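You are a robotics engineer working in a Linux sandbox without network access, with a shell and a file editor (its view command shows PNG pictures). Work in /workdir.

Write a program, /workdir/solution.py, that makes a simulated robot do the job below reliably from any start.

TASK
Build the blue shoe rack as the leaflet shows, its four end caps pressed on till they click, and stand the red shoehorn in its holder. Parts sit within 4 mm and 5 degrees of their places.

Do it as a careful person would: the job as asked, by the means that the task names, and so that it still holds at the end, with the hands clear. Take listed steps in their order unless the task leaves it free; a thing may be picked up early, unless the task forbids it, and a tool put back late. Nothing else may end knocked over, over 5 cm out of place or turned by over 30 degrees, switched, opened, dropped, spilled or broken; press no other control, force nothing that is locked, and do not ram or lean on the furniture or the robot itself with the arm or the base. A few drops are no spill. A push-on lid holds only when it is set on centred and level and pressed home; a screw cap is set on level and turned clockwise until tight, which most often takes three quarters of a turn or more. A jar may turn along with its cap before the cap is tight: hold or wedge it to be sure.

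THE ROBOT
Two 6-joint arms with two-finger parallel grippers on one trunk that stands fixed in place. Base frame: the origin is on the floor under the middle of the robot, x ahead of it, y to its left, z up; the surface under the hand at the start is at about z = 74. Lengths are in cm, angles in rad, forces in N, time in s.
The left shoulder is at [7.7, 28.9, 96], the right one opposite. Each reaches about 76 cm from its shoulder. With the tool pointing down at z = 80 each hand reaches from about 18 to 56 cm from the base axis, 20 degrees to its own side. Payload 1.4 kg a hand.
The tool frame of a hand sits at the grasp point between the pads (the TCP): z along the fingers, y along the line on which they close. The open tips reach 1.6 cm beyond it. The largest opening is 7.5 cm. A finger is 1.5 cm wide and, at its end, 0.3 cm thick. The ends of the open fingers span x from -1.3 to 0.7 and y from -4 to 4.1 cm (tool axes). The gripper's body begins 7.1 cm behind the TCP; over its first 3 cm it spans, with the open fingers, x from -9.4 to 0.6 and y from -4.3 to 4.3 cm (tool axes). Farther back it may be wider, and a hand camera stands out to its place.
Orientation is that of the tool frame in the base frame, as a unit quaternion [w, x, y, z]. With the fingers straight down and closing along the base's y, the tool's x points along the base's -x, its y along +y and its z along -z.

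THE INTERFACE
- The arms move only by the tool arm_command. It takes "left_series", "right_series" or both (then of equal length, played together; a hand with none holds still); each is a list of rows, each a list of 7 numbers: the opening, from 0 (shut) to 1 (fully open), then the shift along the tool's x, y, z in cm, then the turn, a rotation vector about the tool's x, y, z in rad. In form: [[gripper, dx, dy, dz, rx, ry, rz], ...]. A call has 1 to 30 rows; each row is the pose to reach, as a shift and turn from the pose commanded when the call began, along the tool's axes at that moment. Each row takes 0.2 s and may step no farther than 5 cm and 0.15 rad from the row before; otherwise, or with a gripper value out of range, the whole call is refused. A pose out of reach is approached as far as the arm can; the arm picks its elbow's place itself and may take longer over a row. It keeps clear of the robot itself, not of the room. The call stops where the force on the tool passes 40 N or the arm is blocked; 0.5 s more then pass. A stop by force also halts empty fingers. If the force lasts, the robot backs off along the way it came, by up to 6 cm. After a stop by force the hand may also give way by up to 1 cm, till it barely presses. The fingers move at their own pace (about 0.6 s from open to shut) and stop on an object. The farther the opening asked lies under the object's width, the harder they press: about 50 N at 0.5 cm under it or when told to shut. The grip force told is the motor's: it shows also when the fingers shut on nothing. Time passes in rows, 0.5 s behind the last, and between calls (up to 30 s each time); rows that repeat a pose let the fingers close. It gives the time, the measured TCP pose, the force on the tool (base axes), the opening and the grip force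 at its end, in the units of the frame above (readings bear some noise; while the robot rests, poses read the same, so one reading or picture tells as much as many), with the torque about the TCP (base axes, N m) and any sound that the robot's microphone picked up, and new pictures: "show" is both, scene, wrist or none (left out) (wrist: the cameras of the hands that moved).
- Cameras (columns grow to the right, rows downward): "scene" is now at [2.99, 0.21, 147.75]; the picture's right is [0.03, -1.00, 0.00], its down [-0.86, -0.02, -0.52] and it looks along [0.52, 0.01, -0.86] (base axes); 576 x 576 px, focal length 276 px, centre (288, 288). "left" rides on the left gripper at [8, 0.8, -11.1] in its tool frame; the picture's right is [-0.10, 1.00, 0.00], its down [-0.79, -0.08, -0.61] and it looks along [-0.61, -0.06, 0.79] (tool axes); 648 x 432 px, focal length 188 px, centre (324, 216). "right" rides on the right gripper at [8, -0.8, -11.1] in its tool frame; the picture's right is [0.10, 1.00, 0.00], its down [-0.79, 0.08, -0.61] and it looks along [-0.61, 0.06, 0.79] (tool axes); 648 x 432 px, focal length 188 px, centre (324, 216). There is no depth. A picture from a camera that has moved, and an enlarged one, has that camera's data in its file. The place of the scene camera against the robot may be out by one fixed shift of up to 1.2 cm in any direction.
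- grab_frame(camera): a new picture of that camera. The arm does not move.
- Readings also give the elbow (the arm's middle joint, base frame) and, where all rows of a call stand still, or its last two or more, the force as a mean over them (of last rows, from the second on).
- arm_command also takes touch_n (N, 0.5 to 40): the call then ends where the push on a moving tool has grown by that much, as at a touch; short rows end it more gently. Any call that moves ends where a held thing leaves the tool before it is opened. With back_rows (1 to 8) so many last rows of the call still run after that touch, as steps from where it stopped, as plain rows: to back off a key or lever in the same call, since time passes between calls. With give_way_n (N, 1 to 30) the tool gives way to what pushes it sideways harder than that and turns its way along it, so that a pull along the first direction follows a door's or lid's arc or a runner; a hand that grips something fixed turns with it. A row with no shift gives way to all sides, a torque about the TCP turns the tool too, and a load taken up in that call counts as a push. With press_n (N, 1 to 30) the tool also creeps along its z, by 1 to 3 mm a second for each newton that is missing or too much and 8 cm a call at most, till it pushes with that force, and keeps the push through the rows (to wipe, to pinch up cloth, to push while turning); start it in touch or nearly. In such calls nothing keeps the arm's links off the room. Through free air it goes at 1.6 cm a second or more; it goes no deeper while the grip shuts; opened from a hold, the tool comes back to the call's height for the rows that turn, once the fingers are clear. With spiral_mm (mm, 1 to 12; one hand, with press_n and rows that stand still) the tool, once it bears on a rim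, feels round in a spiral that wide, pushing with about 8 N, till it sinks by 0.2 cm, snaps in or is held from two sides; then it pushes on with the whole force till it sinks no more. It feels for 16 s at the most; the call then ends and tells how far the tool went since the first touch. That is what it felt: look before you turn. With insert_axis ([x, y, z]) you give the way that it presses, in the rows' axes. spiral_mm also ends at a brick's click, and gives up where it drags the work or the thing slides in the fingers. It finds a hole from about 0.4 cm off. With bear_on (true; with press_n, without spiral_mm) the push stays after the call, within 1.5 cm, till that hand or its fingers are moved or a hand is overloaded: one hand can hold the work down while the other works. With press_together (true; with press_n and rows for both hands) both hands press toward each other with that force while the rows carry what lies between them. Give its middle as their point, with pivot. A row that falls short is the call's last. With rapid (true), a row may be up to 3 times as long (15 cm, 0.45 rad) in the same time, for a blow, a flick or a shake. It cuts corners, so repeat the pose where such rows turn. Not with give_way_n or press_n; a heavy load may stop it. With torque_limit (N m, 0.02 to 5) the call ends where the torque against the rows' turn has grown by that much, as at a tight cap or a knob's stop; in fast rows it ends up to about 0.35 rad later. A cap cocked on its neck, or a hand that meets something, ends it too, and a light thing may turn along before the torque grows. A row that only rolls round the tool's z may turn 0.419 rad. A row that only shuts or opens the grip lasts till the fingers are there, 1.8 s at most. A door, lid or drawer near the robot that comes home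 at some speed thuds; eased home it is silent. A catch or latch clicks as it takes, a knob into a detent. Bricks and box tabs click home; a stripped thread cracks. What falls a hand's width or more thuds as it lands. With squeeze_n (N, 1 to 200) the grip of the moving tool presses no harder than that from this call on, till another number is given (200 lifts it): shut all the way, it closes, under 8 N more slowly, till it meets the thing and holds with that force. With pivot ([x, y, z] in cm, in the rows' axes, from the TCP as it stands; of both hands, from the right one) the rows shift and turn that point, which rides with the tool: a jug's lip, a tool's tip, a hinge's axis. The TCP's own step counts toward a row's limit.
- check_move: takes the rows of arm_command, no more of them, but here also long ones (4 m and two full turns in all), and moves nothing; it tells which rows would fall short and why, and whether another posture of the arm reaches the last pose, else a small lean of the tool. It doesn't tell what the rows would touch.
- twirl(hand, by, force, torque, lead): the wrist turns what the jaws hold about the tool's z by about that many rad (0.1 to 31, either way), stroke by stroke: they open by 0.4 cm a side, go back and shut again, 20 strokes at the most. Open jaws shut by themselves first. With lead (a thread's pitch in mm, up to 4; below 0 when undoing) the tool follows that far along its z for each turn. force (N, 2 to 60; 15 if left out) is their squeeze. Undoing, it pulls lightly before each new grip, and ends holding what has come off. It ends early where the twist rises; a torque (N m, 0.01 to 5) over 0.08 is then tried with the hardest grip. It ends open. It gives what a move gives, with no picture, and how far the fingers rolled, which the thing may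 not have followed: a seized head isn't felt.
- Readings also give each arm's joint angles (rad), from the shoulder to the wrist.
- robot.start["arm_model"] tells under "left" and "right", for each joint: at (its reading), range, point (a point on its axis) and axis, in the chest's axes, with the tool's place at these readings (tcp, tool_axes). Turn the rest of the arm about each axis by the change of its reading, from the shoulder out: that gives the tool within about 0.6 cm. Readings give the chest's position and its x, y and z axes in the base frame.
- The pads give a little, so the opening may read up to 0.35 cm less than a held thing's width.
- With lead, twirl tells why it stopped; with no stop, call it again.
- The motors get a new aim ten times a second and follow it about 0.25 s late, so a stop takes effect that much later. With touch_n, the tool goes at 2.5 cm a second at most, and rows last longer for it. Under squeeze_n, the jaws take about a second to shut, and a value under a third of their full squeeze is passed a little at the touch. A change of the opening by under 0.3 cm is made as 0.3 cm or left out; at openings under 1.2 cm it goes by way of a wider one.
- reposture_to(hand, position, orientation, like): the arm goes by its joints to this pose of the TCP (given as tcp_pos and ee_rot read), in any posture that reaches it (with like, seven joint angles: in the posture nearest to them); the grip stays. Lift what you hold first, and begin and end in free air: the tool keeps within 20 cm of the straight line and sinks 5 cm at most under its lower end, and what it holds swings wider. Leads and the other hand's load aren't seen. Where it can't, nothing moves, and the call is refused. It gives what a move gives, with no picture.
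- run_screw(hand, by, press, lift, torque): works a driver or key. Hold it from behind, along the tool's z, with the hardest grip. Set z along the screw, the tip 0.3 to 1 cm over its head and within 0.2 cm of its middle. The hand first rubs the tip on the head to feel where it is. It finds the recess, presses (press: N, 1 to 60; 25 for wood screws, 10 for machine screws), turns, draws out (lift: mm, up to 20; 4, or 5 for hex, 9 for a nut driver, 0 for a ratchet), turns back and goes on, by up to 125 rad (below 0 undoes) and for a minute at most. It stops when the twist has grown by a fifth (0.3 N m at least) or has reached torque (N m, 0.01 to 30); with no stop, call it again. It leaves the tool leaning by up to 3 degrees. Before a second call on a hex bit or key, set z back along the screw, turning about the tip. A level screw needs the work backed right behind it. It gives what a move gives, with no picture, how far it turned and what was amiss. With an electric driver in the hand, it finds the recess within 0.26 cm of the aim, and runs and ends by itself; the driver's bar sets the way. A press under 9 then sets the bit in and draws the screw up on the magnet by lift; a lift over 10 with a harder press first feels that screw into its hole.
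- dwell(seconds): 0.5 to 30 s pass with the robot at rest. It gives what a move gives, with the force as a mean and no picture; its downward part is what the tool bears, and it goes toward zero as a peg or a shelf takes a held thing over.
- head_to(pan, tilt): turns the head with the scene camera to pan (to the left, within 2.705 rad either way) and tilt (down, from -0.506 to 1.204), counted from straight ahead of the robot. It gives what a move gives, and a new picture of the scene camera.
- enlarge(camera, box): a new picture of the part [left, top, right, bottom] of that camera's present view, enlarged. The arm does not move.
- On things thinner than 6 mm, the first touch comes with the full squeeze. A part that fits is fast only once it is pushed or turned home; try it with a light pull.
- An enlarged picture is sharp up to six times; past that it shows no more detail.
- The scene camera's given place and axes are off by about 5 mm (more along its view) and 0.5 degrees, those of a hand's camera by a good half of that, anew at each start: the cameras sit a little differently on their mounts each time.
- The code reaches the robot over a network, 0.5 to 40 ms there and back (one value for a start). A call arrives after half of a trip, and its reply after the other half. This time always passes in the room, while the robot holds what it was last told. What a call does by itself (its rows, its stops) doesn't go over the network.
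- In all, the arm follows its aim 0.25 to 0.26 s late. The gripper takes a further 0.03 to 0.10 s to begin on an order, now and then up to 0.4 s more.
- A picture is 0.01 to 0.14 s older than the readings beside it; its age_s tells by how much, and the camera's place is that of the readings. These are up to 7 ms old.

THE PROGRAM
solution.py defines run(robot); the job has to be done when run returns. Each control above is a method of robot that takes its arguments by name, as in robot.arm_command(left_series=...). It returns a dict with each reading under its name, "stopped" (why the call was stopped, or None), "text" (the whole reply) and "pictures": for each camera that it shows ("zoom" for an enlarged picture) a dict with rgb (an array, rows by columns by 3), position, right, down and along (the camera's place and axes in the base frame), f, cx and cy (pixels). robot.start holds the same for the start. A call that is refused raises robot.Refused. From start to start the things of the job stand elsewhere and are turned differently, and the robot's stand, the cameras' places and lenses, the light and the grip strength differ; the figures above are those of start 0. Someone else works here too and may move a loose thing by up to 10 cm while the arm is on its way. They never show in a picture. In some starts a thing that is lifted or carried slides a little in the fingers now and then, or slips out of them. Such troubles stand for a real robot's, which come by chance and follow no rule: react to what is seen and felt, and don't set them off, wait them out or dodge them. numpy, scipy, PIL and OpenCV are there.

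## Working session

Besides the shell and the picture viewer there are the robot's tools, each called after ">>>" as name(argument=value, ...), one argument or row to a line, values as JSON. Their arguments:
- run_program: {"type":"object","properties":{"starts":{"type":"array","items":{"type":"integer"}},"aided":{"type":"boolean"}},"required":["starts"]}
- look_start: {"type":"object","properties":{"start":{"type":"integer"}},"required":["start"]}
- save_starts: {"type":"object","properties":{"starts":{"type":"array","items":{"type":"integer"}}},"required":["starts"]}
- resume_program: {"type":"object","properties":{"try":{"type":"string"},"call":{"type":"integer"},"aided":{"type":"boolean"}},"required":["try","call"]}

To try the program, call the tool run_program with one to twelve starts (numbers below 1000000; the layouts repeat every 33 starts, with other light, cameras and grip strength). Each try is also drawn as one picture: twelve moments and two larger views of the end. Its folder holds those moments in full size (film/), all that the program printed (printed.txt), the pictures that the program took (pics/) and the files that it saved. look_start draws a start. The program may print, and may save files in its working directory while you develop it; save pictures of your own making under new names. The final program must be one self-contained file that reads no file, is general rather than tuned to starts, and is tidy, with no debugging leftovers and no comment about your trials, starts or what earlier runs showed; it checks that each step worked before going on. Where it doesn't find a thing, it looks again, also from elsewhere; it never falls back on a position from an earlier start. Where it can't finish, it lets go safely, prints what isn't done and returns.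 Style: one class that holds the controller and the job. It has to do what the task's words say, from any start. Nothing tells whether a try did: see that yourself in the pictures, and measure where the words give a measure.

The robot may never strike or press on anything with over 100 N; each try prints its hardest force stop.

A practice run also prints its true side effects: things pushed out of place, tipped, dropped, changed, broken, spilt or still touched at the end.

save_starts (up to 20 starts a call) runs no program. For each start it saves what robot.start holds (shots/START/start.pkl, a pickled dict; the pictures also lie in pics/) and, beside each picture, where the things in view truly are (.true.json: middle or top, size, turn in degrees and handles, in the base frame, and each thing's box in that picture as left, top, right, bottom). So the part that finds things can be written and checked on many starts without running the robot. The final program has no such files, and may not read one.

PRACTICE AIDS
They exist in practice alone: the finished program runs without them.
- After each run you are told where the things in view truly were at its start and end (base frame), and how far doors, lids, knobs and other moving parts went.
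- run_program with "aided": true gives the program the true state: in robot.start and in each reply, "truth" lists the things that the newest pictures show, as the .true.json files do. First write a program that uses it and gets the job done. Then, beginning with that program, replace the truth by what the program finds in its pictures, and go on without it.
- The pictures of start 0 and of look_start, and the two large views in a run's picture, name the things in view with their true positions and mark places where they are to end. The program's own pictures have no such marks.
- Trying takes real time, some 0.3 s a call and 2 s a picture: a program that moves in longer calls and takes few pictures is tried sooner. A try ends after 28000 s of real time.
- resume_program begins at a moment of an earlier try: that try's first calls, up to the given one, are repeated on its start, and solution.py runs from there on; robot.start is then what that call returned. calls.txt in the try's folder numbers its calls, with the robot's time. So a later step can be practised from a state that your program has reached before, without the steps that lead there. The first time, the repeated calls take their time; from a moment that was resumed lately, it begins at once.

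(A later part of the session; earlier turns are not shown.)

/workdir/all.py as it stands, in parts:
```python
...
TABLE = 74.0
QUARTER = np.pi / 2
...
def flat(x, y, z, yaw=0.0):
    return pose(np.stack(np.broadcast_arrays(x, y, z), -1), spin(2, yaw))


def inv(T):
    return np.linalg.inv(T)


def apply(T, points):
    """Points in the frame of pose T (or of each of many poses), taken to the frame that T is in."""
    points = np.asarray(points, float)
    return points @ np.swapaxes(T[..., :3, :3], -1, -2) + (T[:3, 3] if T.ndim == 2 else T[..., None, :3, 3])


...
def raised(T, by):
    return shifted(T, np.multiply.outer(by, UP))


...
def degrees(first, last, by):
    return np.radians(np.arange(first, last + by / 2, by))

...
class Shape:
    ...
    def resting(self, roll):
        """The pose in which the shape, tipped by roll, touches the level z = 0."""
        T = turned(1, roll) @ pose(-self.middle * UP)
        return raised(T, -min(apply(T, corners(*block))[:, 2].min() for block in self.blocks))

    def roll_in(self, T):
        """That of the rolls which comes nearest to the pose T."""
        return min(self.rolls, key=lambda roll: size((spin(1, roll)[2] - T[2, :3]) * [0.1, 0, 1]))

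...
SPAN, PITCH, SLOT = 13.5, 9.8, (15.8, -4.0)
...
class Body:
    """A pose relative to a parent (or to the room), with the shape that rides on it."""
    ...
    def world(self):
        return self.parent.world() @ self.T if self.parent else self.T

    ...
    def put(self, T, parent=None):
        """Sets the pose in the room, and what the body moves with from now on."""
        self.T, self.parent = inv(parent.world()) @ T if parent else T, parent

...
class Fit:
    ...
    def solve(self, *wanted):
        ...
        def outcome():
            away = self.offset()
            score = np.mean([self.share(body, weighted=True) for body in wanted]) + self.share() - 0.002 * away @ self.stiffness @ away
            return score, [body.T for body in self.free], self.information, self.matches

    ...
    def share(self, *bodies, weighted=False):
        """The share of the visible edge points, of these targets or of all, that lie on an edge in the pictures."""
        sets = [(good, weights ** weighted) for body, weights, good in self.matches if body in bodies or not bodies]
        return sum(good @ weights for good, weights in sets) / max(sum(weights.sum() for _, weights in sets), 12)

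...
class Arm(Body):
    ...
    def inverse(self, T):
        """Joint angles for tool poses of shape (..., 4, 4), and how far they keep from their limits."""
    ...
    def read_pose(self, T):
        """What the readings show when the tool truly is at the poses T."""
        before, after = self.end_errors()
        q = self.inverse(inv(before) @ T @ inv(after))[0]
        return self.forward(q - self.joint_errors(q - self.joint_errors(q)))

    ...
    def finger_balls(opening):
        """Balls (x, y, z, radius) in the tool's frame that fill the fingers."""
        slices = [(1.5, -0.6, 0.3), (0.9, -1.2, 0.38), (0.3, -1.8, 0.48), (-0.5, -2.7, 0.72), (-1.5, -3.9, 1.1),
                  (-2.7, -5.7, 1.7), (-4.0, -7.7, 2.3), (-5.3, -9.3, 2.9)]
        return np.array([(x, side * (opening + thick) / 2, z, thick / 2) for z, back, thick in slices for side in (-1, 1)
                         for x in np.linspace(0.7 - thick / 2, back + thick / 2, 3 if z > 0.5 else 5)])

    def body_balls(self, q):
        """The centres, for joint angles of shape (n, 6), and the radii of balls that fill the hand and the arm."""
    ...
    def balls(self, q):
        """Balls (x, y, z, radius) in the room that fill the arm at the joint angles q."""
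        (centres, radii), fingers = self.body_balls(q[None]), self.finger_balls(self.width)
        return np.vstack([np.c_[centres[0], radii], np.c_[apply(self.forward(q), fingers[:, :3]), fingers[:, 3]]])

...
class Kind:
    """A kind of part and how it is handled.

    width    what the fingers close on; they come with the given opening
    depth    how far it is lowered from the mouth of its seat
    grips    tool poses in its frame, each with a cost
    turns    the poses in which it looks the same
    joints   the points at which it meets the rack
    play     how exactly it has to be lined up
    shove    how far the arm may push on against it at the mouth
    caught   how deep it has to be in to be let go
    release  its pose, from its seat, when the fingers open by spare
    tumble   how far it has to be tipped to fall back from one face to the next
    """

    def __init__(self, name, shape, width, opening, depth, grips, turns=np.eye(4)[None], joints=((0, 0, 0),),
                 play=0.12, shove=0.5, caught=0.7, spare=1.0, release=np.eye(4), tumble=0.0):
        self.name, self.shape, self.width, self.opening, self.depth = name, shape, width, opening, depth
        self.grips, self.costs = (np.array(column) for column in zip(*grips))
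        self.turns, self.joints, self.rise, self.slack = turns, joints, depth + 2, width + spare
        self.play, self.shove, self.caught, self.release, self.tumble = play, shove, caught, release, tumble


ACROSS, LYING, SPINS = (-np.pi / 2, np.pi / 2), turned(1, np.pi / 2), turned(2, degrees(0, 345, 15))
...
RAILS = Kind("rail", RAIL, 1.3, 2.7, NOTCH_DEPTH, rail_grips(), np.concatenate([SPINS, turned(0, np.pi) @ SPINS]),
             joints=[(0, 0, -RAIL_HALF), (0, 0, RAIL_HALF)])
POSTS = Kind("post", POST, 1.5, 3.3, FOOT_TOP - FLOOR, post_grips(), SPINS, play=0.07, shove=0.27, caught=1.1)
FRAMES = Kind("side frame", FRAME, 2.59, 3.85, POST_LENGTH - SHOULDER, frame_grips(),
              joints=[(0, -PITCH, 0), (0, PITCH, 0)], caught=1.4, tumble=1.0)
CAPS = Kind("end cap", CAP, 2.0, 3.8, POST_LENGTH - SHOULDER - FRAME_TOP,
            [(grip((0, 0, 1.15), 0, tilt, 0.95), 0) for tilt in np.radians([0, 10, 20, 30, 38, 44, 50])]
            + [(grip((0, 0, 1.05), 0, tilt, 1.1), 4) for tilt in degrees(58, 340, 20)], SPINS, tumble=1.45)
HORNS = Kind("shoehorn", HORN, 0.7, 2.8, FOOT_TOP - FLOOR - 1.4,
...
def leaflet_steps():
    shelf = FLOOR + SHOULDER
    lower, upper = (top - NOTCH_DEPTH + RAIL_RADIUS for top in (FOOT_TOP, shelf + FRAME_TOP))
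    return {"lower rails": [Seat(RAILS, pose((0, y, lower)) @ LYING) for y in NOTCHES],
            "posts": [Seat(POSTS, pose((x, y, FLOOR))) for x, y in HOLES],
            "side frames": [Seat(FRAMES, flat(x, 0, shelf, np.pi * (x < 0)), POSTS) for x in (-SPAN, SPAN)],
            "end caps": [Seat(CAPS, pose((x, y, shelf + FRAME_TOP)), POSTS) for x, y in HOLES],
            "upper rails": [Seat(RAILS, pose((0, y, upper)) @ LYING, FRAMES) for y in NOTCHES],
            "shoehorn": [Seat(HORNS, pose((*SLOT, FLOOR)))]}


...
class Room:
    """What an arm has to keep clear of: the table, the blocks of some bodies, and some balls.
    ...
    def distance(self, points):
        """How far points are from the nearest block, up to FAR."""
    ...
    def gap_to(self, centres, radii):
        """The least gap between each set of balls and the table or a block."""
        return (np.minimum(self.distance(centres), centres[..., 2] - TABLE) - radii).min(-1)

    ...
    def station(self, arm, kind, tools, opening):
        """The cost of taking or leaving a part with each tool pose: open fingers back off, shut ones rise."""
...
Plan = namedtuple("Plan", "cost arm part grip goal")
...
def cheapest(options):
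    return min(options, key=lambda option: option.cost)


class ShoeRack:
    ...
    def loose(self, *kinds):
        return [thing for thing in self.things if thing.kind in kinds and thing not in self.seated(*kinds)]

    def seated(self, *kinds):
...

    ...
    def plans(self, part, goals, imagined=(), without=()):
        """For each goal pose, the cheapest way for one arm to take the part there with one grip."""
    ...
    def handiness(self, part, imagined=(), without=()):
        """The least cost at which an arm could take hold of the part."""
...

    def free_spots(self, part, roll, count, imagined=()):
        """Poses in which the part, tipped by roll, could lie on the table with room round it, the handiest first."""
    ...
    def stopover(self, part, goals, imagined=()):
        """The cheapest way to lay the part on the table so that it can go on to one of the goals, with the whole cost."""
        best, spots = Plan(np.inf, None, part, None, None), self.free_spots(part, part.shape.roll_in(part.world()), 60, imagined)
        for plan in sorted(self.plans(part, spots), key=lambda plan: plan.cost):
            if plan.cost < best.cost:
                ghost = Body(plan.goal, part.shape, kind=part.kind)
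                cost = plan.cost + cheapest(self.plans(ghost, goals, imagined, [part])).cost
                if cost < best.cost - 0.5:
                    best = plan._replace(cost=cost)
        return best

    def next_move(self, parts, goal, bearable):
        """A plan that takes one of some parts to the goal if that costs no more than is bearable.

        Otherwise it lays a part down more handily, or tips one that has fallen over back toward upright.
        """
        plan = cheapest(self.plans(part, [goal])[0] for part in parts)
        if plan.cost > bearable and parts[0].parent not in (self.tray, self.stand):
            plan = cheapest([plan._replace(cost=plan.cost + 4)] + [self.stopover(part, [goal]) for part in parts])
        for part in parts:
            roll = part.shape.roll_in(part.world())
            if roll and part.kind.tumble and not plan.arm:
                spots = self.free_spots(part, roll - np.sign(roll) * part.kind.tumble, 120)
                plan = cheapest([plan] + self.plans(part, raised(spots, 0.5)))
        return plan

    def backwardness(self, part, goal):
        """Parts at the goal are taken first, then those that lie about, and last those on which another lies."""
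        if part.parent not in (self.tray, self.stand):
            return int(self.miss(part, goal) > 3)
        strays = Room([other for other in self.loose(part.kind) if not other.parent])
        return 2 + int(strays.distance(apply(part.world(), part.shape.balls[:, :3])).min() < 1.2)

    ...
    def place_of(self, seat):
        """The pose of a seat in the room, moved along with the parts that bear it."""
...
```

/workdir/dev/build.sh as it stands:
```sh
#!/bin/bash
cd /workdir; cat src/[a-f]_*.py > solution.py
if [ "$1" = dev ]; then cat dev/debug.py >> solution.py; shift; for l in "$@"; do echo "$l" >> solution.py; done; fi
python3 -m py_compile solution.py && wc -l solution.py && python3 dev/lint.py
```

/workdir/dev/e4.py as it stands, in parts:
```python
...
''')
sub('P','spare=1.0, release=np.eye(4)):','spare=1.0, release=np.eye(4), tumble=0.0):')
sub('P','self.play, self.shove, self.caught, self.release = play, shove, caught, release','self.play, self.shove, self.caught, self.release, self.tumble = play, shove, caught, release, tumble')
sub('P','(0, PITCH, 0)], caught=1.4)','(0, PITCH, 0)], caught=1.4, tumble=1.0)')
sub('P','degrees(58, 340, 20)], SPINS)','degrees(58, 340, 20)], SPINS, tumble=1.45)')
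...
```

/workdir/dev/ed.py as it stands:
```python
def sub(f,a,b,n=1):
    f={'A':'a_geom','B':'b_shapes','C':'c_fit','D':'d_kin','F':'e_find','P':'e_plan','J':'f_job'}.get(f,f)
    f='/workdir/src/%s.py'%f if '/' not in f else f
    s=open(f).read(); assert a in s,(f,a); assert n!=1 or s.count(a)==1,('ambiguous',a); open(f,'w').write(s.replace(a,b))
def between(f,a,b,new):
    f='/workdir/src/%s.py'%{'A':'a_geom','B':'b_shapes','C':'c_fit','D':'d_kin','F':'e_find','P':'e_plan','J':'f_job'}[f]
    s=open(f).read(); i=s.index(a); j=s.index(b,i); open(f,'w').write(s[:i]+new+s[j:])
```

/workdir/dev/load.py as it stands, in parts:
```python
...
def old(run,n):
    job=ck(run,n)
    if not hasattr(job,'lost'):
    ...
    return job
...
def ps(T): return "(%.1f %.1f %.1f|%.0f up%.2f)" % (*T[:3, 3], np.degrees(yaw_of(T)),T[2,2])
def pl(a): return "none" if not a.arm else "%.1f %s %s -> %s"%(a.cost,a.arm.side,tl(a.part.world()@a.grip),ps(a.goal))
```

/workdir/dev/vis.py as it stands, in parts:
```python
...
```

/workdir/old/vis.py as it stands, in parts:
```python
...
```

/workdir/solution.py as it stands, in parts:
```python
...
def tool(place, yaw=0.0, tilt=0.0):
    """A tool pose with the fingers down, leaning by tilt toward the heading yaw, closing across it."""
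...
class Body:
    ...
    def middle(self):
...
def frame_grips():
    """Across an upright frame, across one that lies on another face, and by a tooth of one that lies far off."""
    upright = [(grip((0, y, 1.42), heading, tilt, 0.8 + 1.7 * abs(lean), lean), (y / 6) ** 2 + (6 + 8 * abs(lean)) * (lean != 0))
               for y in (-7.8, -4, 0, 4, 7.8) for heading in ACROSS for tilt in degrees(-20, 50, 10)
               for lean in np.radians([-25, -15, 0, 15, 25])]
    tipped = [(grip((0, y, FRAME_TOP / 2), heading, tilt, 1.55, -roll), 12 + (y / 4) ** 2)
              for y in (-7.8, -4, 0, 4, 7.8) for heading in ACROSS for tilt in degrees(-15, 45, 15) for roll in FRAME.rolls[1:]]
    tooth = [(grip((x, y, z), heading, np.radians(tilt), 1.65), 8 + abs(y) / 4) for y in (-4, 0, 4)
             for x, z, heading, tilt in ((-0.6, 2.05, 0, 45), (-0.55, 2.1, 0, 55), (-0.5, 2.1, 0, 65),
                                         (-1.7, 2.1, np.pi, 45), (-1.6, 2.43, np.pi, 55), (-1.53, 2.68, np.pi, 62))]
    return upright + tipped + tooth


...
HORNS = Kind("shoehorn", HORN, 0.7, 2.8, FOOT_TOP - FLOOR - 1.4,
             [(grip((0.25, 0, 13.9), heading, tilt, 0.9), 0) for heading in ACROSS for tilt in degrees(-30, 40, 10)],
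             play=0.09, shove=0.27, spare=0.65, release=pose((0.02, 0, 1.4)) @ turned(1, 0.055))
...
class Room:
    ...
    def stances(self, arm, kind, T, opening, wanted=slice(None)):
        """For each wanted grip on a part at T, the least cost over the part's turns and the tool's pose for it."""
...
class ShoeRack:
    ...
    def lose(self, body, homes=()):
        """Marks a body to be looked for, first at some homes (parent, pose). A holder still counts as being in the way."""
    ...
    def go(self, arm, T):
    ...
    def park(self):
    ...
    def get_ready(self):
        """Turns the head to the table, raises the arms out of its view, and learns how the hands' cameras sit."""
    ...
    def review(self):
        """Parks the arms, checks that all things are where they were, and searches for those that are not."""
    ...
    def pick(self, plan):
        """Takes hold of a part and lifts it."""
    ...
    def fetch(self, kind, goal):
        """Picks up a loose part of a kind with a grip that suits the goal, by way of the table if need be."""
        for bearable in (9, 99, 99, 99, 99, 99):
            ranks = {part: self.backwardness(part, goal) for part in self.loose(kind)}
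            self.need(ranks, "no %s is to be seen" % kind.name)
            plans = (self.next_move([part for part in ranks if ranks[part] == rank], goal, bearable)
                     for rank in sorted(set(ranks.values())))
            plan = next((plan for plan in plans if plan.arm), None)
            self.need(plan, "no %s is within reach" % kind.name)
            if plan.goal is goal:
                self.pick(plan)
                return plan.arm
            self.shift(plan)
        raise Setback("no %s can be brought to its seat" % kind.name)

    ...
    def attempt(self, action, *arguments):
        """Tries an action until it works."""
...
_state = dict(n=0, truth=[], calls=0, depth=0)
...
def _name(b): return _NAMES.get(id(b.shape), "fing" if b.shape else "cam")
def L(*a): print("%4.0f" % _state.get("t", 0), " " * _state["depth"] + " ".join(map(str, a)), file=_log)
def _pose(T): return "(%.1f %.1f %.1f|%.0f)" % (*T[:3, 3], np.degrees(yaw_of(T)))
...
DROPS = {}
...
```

```bash
cd /workdir/dev && python3 - <<'EOF'
from ed import *
sub('J','plan._replace(cost=plan.cost + 4)','plan._replace(cost=1.5 * plan.cost)')
sub('C','''            score = np.mean([self.share(body, weighted=True) for body in wanted]) + self.share() - 0.002 * away @ self.stiffness @ away
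            return score, [''','''            score = np.mean([self.share(body, weighted=True) for body in wanted]) + self.share()
            return score - 0.002 * away @ self.stiffness @ away, [''')
EOF
cat > q5.py <<'EOF'
from load import *
job=old('021_start11',536)
seat=[s for s in job.steps['side frames'] if not s.part][0]
t=time.time(); print(pl(job.next_move(job.loose(FRAMES),job.place_of(seat),9)),time.time()-t)
rng=np.random.default_rng(1)
def trial(job,part,seat,roll,where):
    goal=job.place_of(seat)@seat.kind.release
    others=Room([b for b in job.things if b is not part]+job.scenery)
    while True:
        T=flat(*rng.uniform(*where),TABLE,rng.uniform(-3.14,3.14))@part.shape.resting(roll)
        if (others.distance(apply(T,part.shape.balls[:,:3]))-part.shape.balls[:,3]).min()>0: break
    part.put(T); out=[ps(T)]; t=time.time()
    for b in (9,99,99,99,99,99):
        p=job.next_move([part],goal,b)
        if not p.arm: out.append('FAIL'); break
        out.append('%.0f%s'%(p.cost,p.arm.side[0]))
        if p.goal is goal: out.append('ok'); break
        G=p.goal; r=part.shape.roll_in(G)
        if abs(G[2,2]-np.cos(r))>1e-3 or part.kind.tumble and abs(G[2,3]-TABLE-part.shape.resting(r)[2,3])>.02:
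            G=flat(*apply(G,part.shape.middle)[:2],TABLE,np.arctan2(-G[0,1],G[1,1]))@part.shape.resting(r); out.append('T')
        part.put(G)
    print(part.kind.name,*out,'%.0fs'%(time.time()-t))
fr=job.loose(FRAMES)[0]
for roll in (QUARTER,-QUARTER,np.pi):
    for _ in range(3): trial(job,fr,seat,roll,((30,-40),(62,10)))
fr.put(job.place_of(seat),job.foot); seat.part=fr
for roll in (QUARTER,np.pi):
    for s in job.steps['end caps']: trial(job,job.loose(CAPS)[0],s,roll,((30,-45),(62,-10)))
ns=[int(f[-8:-4]) for f in sorted(glob.glob('/workdir/runs/021_start11/ck*'))]
for n in ns:
    job=old('021_start11',n)
    if len(job.seated(RAILS))==4 and not any(a.held for a in job.arms): break
for s in job.steps['posts']*3: trial(job,job.loose(POSTS)[0],s,QUARTER,((30,-45),(65,-10)))
for s in job.steps['upper rails']*2: trial(job,job.loose(RAILS)[0],s,QUARTER,((30,5),(65,45)))
EOF
python3 q5.py
```

```text
22.7 right (75.1 -35.8 77.0|h7 t55 l0) -> (45.1 -14.8 89.8|-55 up1.00) 0.9643282890319824
side frame (36.5 -28.2 75.3|90 up0.00) 29r 13r ok 2s
side frame (59.5 -4.1 75.3|15 up0.00) 29l 13r ok 1s
side frame (40.1 -32.2 75.3|169 up0.00) 25r 13r ok 2s
side frame (58.8 3.6 75.3|-10 up0.00) FAIL 0s
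side frame (57.2 5.4 75.3|58 up0.00) 21l T 3l 1r ok 4s
side frame (32.2 -25.8 75.3|95 up0.00) 22r T 3l 1r ok 5s
side frame (60.9 -19.9 76.6|106 up-1.00) 19r T 21l T FAIL 6s
side frame (34.1 -28.9 76.6|-158 up-1.00) 19r T 21l T FAIL 6s
side frame (57.6 -3.4 76.6|-143 up-1.00) 21l T FAIL 3s
end cap (54.0 -27.1 75.0|40 up0.00) FAIL 0s
end cap (30.6 -39.4 75.0|63 up0.00) 16r 10r ok 3s
end cap (49.3 -39.8 75.0|163 up0.00) 14r ok 2s
end cap (35.6 -26.3 75.0|-128 up0.00) 15r ok 1s
end cap (53.0 -35.3 76.1|48 up-1.00) FAIL 5s
end cap (31.5 -38.9 76.1|69 up-1.00) FAIL 5s
end cap (60.5 -17.1 76.1|-118 up-1.00) FAIL 5s
end cap (57.0 -12.1 76.1|8 up-1.00) FAIL 5s
post (39.5 -51.0 74.8|87 up0.00) 22r 9r ok 2s
post (70.3 -32.6 74.8|-172 up0.00) FAIL 0s
post (66.8 -37.6 74.8|-146 up0.00) 19r ok 2s
post (58.8 -10.6 74.8|-58 up0.00) FAIL 0s
post (29.6 -23.5 74.8|-58 up0.00) 15r ok 3s
post (40.0 -44.8 74.8|167 up0.00) FAIL 0s
post (61.2 -34.6 74.8|-120 up0.00) 24r 10r ok 3s
post (34.5 -34.0 74.8|-104 up0.00) 21r 10r ok 3s
post (39.9 -38.1 74.8|-151 up0.00) 23r 9r ok 3s
post (27.5 -36.1 74.8|-2 up0.00) 21r 10r ok 3s
post (29.4 -21.4 74.8|-45 up0.00) 21r 10r ok 3s
post (63.6 -51.5 74.8|118 up0.00) 24r 9r ok 2s
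rail (64.6 21.2 74.7|-72 up0.00) FAIL 0s
rail (58.5 23.7 74.7|-82 up0.00) 14l ok 2s
rail (52.6 16.2 74.7|76 up0.00) 15l ok 3s
rail (61.2 21.8 74.7|-85 up0.00) FAIL 0s
rail (62.5 39.9 74.7|-131 up0.00) 15l ok 2s
rail (64.7 6.7 74.7|117 up0.00) 17l ok 2s
rail (57.6 25.1 74.7|-99 up0.00) 8l ok 0s
rail (52.2 19.2 74.7|-103 up0.00) 17l ok 3s
```

```bash
cd /workdir/dev && cat > q6.py <<'EOF'
from load import *
def why(job,part,T=None,opening=None):
    T=part.world() if T is None else T; kind=part.kind
    for arm in job.arms:
        room=job.room(arm,[part]); tools=(T@kind.turns[:,None]@kind.grips).reshape(-1,4,4)
        tools=tools[tools[:,2,2]<-0.3]
        m=np.where(arm.inverse(tools)[1]>-.25,arm.inverse(arm.read_pose(tools))[1],-1); f=arm.finger_balls(opening or kind.opening)
        g=room.gap_to(apply(tools,f[:,:3]),f[:,3]); b=room.gap_to(*arm.body_balls(arm.inverse(tools)[0]))
        print('  ',arm.side,len(tools),'joint',(m>.05).sum(),'finger',(g>.08).sum(),'body',(b>.5).sum(),'j&f',((m>.05)&(g>.08)).sum(),'j&b',((m>.05)&(b>.5)).sum(),'all',((m>.05)&(g>.08)&(b>.5)).sum(),'station',np.isfinite(room.station(arm,kind,tools,kind.opening)).sum(),'maxg %.2f'%g.max())
if __name__=='__main__':
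    job=old('021_start11',536); fr=job.loose(FRAMES)[0]
    print([ps(b.T) for b in job.scenery],[ps(b.T) for b in job.holders])
    sp=job.free_spots(fr,0,60); print(sp[:,:2,3].min(0),sp[:,:2,3].max(0),pl(cheapest(job.plans(fr,sp))))
    sp=job.free_spots(fr,0,200); print(sp[:,:2,3].min(0),sp[:,:2,3].max(0),pl(cheapest(job.plans(fr,sp))))
    for part,x,y,yaw,roll in [(fr,58.8,3.6,-10,QUARTER),(job.loose(CAPS)[0],54,-27,40,QUARTER),(job.loose(CAPS)[0],53,-35,40,np.pi)]:
        print(part.kind.name,x,y); why(job,part,flat(x,y,TABLE,np.radians(yaw))@part.shape.resting(roll))
    for n in [int(f[-8:-4]) for f in sorted(glob.glob('/workdir/runs/021_start11/ck*'))]:
        job=old('021_start11',n)
        if len(job.seated(RAILS))==4 and not any(a.held for a in job.arms): break
    p,r=job.loose(POSTS)[0],job.loose(RAILS)[0]
    for part,x,y,yaw in [(p,61,-34,-172),(p,63.8,-18.7,-58),(p,30.7,-42.6,167),(r,64.6,21.2,-72),(r,61.2,21.8,-85)]:
        print(part.kind.name,x,y); why(job,part,flat(x,y,TABLE,np.radians(yaw))@part.shape.resting(QUARTER))
    print(job.right.low,job.right.high)
EOF
python3 q6.py
```

```text
['(0.0 0.0 0.0|0 up1.00)', '(45.0 -54.0 74.0|-2 up1.00)', '(70.7 13.6 74.0|3 up1.00)', '(45.0 50.9 74.0|0 up1.00)'] ['(37.2 -3.7 74.0|-55 up1.00)', '(42.0 29.8 74.0|168 up1.00)', '(55.3 -30.2 74.0|5 up1.00)']
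[ 25. -48.] [61. 14.] 14.4 right (74.5 -31.8 77.0|h7 t55 l0) -> (61.0 -20.0 74.0|80 up1.00)
[ 25. -48.] [61. 38.] 14.4 right (74.5 -31.8 77.0|h7 t55 l0) -> (61.0 -20.0 74.0|80 up1.00)
side frame 58.8 3.6
   left 129 joint 0 finger 45 body 33 j&f 0 j&b 0 all 0 station 0 maxg 1.20
   right 129 joint 4 finger 45 body 25 j&f 3 j&b 0 all 0 station 0 maxg 1.20
end cap 54 -27
   left 147 joint 0 finger 0 body 1 j&f 0 j&b 0 all 0 station 0 maxg -0.26
   right 147 joint 32 finger 0 body 9 j&f 0 j&b 4 all 0 station 0 maxg -0.26
end cap 53 -35
   left 168 joint 0 finger 23 body 0 j&f 0 j&b 0 all 0 station 0 maxg 0.46
   right 168 joint 74 finger 23 body 48 j&f 14 j&b 34 all 11 station 6 maxg 0.46
post 61 -34
   left 264 joint 0 finger 0 body 51 j&f 0 j&b 0 all 0 station 0 maxg -0.23
   right 264 joint 53 finger 0 body 33 j&f 0 j&b 12 all 0 station 0 maxg -0.23
post 63.8 -18.7
   left 264 joint 0 finger 8 body 66 j&f 0 j&b 0 all 0 station 0 maxg 0.19
   right 264 joint 44 finger 8 body 25 j&f 0 j&b 6 all 0 station 0 maxg 0.19
post 30.7 -42.6
   left 264 joint 3 finger 21 body 9 j&f 0 j&b 0 all 0 station 0 maxg 0.23
   right 264 joint 55 finger 21 body 42 j&f 5 j&b 5 all 1 station 0 maxg 0.23
rail 64.6 21.2
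   left 936 joint 240 finger 27 body 569 j&f 0 j&b 111 all 0 station 0 maxg 0.23
   right 936 joint 0 finger 27 body 314 j&f 0 j&b 0 all 0 station 0 maxg 0.23
rail 61.2 21.8
   left 936 joint 343 finger 40 body 499 j&f 0 j&b 137 all 0 station 0 maxg 0.23
   right 936 joint 20 finger 40 body 331 j&f 0 j&b 1 all 0 station 0 maxg 0.23
[-2.583 -1.536  0.035 -1.536  0.035 -2.059] [3.019 2.059 3.054 1.536 3.107 2.059]
```

```bash
cd /workdir/dev && python3 - <<'EOF'
from ed import *
sub('P','''    tumble   how far it has to be tipped to fall back from one face to the next
''','')
sub('P','spare=1.0, release=np.eye(4), tumble=0.0):','spare=1.0, release=np.eye(4)):')
sub('P','self.play, self.shove, self.caught, self.release, self.tumble = play, shove, caught, release, tumble','self.play, self.shove, self.caught, self.release = play, shove, caught, release')
sub('P','(0, PITCH, 0)], caught=1.4, tumble=1.0)','(0, PITCH, 0)], caught=1.4)')
sub('P','degrees(58, 340, 20)], SPINS, tumble=1.45)','degrees(58, 340, 12)], SPINS)')
sub('J','''        for part in parts:
            roll = part.shape.roll_in(part.world())
            if roll and part.kind.tumble and not plan.arm:
                spots = self.free_spots(part, roll - np.sign(roll) * part.kind.tumble, 120)
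                plan = cheapest([plan] + self.plans(part, raised(spots, 0.5)))
''','''        for part, drop in itertools.product(parts, (0.1, 0.6)):
            roll = part.shape.roll_in(part.world())
            if roll and 0 in part.shape.rolls and not plan.arm:
                plan = cheapest([plan] + self.plans(part, raised(self.free_spots(part, roll - np.sign(roll), 200), drop)))
''')
sub('J','''                cost = plan.cost + cheapest(self.plans(ghost, goals, imagined, [part])).cost
''','''                onward = cheapest(self.plans(ghost, goals, imagined, [part])).cost
                cost = plan.cost + (onward if onward < 6 else min(onward, 6 + self.handiness(ghost, imagined, [part])))
''')
sub('J','''        """The cheapest way to lay the part on the table so that it can go on to one of the goals, with the whole cost."""''','''        """The cheapest plan, with the cost of going on to one of the goals or another stopover, that lays the part down."""''')
EOF
python3 q5.py
```

```text
21.1 right (74.5 -31.8 77.0|h7 t55 l0) -> (61.0 -20.0 74.0|80 up1.00) 1.146817922592163Traceback (most recent call last):
  File "/workdir/dev/q5.py", line 25, in <module>
    for _ in range(3): trial(job,fr,seat,roll,((30,-40),(62,10)))
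                       ~~~~~^^^^^^^^^^^^^^^^^^^^^^^^^^^^^^^^^^^^^
  File "/workdir/dev/q5.py", line 19, in trial
    if abs(G[2,2]-np.cos(r))>1e-3 or part.kind.tumble and abs(G[2,3]-TABLE-part.shape.resting(r)[2,3])>.02:
                                     ^^^^^^^^^^^^^^^^
AttributeError: 'Kind' object has no attribute 'tumble'
```

```bash
cd /workdir/dev && sed -i 's/part.kind.tumble and/0 in part.shape.rolls and/' q5.py && python3 q5.py | head -22
```

```text
21.1 right (74.5 -31.8 77.0|h7 t55 l0) -> (61.0 -20.0 74.0|80 up1.00) 1.1402978897094727
side frame (36.5 -28.2 75.3|90 up0.00) 29r 13r ok 3s
side frame (59.5 -4.1 75.3|15 up0.00) 29l 13r ok 2s
side frame (40.1 -32.2 75.3|169 up0.00) 25r 13r ok 4s
side frame (58.8 3.6 75.3|-10 up0.00) FAIL 0s
side frame (57.2 5.4 75.3|58 up0.00) 31l 31l 31l 31l 31l 31l 7s
side frame (32.2 -25.8 75.3|95 up0.00) 34r 30r 30r 30r 30r 30r 30s
side frame (60.9 -19.9 76.6|106 up-1.00) 31r 31r 31r 31r 31r 31r 15s
side frame (34.1 -28.9 76.6|-158 up-1.00) 31r 30r 30r 30r 30r 30r 28s
side frame (57.6 -3.4 76.6|-143 up-1.00) 32l 30r 30r 30r 30r 30r 28s
end cap (54.0 -27.1 75.0|40 up0.00) FAIL 0s
end cap (30.6 -39.4 75.0|63 up0.00) 14r 9r ok 5s
end cap (49.3 -39.8 75.0|163 up0.00) 13r 9r ok 4s
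end cap (35.6 -26.3 75.0|-128 up0.00) 16r ok 2s
end cap (53.0 -35.3 76.1|48 up-1.00) 15r 15r 15r 15r 15r 15r 44s
end cap (31.5 -38.9 76.1|69 up-1.00) 15r 15r 15r 15r 15r 15r 46s
end cap (60.5 -17.1 76.1|-118 up-1.00) 17r 15r 15r 15r 15r 15r 46s
end cap (57.0 -12.1 76.1|8 up-1.00) 18r 15r 15r 15r 15r 15r 47s
post (39.5 -51.0 74.8|87 up0.00) 22r 9r ok 3s
post (70.3 -32.6 74.8|-172 up0.00) FAIL 0s
post (66.8 -37.6 74.8|-146 up0.00) 19r ok 3s
post (58.8 -10.6 74.8|-58 up0.00) FAIL 0s
```

```bash
cd /workdir/dev && python3 - <<'EOF'
from ed import *
between('J','    def stopover(self','    def next_move(','''    def stopover(self, part, goals, imagined=()):
        """The cheapest plan that lays the part down where it can go on to one of the goals, or at least is much handier.

        Its cost includes that of going on.
        """
        rolls = {part.shape.rolls[0], part.shape.roll_in(part.world())}
        spots = np.concatenate([self.free_spots(part, roll, 60, imagined) for roll in rolls])
        best, present = Plan(np.inf, None, part, None, None), self.handiness(part, imagined)
        for plan in sorted(self.plans(part, spots), key=lambda plan: plan.cost):
            if plan.cost < best.cost:
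                ghost = Body(plan.goal, part.shape, kind=part.kind)
                onward = cheapest(self.plans(ghost, goals, imagined, [part])).cost
                if onward > 8 and present > 8 and self.handiness(ghost, imagined, [part]) < 4:
                    onward = 8
                if plan.cost + onward < best.cost - 0.5:
                    best = plan._replace(cost=plan.cost + onward)
        return best

''')
EOF
python3 q5.py | head -18
```

```text
22.4 right (74.5 -31.8 77.0|h7 t55 l0) -> (61.0 -20.0 74.0|80 up1.00) 1.274836540222168
side frame (36.5 -28.2 75.3|90 up0.00) 29r 13r ok 4s
side frame (59.5 -4.1 75.3|15 up0.00) 29l 13r ok 2s
side frame (40.1 -32.2 75.3|169 up0.00) 25r 13r ok 5s
side frame (58.8 3.6 75.3|-10 up0.00) FAIL 0s
side frame (57.2 5.4 75.3|58 up0.00) 20l T 3l 1r ok 7s
side frame (32.2 -25.8 75.3|95 up0.00) 25r T 3l 1r ok 7s
side frame (60.9 -19.9 76.6|106 up-1.00) 27r T FAIL 5s
side frame (34.1 -28.9 76.6|-158 up-1.00) 21r T 20l T FAIL 11s
side frame (57.6 -3.4 76.6|-143 up-1.00) 21l T FAIL 5s
end cap (54.0 -27.1 75.0|40 up0.00) FAIL 0s
end cap (30.6 -39.4 75.0|63 up0.00) 14r 9r ok 4s
end cap (49.3 -39.8 75.0|163 up0.00) 13r 9r ok 3s
end cap (35.6 -26.3 75.0|-128 up0.00) 16r ok 2s
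end cap (53.0 -35.3 76.1|48 up-1.00) 5r T 5r T 5r T 5r T 5r T 5r T 45s
end cap (31.5 -38.9 76.1|69 up-1.00) 5r T 5r T 5r T 5r T 5r T 5r T 43s
end cap (60.5 -17.1 76.1|-118 up-1.00) 6r T 5r T 5r T 5r T 5r T 5r T 46s
end cap (57.0 -12.1 76.1|8 up-1.00) 8r T 5r T 5r T 5r T 5r T 5r T 42s
```

```bash
cd /workdir/dev && python3 - <<'EOF'
from ed import *
between('J','    def stopover(self','    def backwardness(','''    def stopover(self, part, goals, imagined=()):
        """The cheapest plan that lays the part down where it can go on to one of the goals, or at least is handier.

        Its cost includes that of going on. A part that has fallen over is let go so tipped that it falls back by one face.
        """
        shape, roll = part.shape, part.shape.roll_in(part.world())
        tip = np.sign(roll) * (0 in shape.rolls)
        fall = inv(shape.resting(roll - tip)) @ shape.resting(roll - tip * QUARTER)
        spots = raised(self.free_spots(part, roll - tip, 150 if tip else 60, imagined), 0.45 * abs(tip))
        best, wanted = Plan(np.inf, None, part, None, None), np.inf if tip else self.handiness(part) - 5
        for plan in sorted(self.plans(part, spots), key=lambda plan: plan.cost)[:60]:
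            if plan.cost < best.cost:
                ghost = Body(plan.goal @ fall, shape, kind=part.kind)
                onward = cheapest(self.plans(ghost, goals, imagined, [part])).cost
                if onward > 7 and wanted > 0:
                    handiness = self.handiness(ghost, imagined, [part])
                    onward = min(onward, 6 + handiness) if handiness < wanted else onward
                if plan.cost + onward < best.cost - 0.5:
                    best = plan._replace(cost=plan.cost + onward)
        return best

    def next_move(self, parts, goal, bearable):
        """A plan that takes one of some parts to the goal or, if that costs more than is bearable, to a stopover."""
        plan = cheapest(self.plans(part, [goal])[0] for part in parts)
        if plan.cost > bearable and parts[0].parent not in (self.tray, self.stand):
            plan = cheapest([plan._replace(cost=1.5 * plan.cost)] + [self.stopover(part, [goal]) for part in parts])
        return plan

''')
s=open('q5.py').read()
s=s.replace("r=part.shape.roll_in(G)\n","r=part.shape.roll_in(part.world()); r-=np.sign(r)*QUARTER*(0 in part.shape.rolls)\n")
open('q5.py','w').write(s)
EOF
python3 q5.py | head -18
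```

```text
21.1 right (74.5 -31.8 77.0|h7 t55 l0) -> (61.0 -20.0 74.0|80 up1.00) 1.1032633781433105
side frame (36.5 -28.2 75.3|90 up0.00) 30r T 11l ok 2s
side frame (59.5 -4.1 75.3|15 up0.00) 33l T 10l ok 2s
side frame (40.1 -32.2 75.3|169 up0.00) 25r T 4r ok 2s
side frame (58.8 3.6 75.3|-10 up0.00) FAIL 0s
side frame (57.2 5.4 75.3|58 up0.00) 27l T 3l 1r ok 4s
side frame (32.2 -25.8 75.3|95 up0.00) 29r T 3l 1r ok 3s
side frame (60.9 -19.9 76.6|106 up-1.00) 38r T 29l T 15r 1r ok 5s
side frame (34.1 -28.9 76.6|-158 up-1.00) 38r T 29l T 15r 1r ok 5s
side frame (57.6 -3.4 76.6|-143 up-1.00) 34l T 13l ok 1s
end cap (54.0 -27.1 75.0|40 up0.00) FAIL 0s
end cap (30.6 -39.4 75.0|63 up0.00) 8r T 4r ok 4s
end cap (49.3 -39.8 75.0|163 up0.00) 7r T 1r ok 4s
end cap (35.6 -26.3 75.0|-128 up0.00) 9r T 4r ok 5s
end cap (53.0 -35.3 76.1|48 up-1.00) 14r T 8r ok 6s
end cap (31.5 -38.9 76.1|69 up-1.00) 14r T 9r ok 6s
end cap (60.5 -17.1 76.1|-118 up-1.00) 14r T 8r ok 6s
end cap (57.0 -12.1 76.1|8 up-1.00) 16r T 8r ok 5s
```

```bash
cd /workdir/dev && python3 - <<'EOF'
from ed import *
sub('J','(9, 99, 99, 99, 99, 99)','(9, 10, 10, 10, 99, 99)')
sub('P','1.65), 8 + abs(y) / 4)','1.65), 10 + abs(y) / 4)')
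EOF
cat > x2.py <<'EOF'
def BODY(job):
    job.get_ready(); job.attempt(job.survey)
    for p in (job.loose(HORNS)[0], job.loose(POSTS)[1], job.loose(RAILS)[5]): job.lose(p, [(p.parent, p.T)])
    job.review()
    for kind, d in ((RAILS, (3, 14)), (POSTS, (3, 12)), (FRAMES, (4, 12)), (CAPS, (3, 12)), (HORNS, (3, 10))):
        try:
            seat = [s for s in job.seats if s.kind is kind][1]
            arm = job.arms[kind is not RAILS]
            best = None
            for part in job.loose(kind):
                costs, tools = job.room(arm, [part]).stances(arm, kind, part.world(), kind.opening); costs = costs + kind.costs
                if best is None or costs.min() < best.cost: best = Plan(costs.min(), arm, part, inv(part.world()) @ tools[costs.argmin()], part.world())
            DROPS[kind.name, _state.get(kind.name, 0) + 1] = d
            job.pick(best)
            job.go(arm, tool((40, -3, 100 + 8 * (kind in (POSTS, HORNS))), 0.5 * arm.sign, 0.5))
        except Setback as e: print(e)
        job.review()
        L("TRUTH", [(t["name"], t["centre"], t.get("size"), t.get("turn")) for t in {t["name"] + str(t["centre"]): t for t in _state["truth"] if kind.name in t["name"]}.values()])
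        L("KNOWN", [(b.middle(), _pose(b.world()), b.world()[2, :3]) for b in job.loose(kind)], "LOST", [_name(b) for b in job.lost])
        job.lost.clear()
    job.park()
EOF
cd ..; dev/build.sh dev; cat dev/x2.py >> solution.py
```

```text
2074 solution.py
unused: [] long lines: []
```

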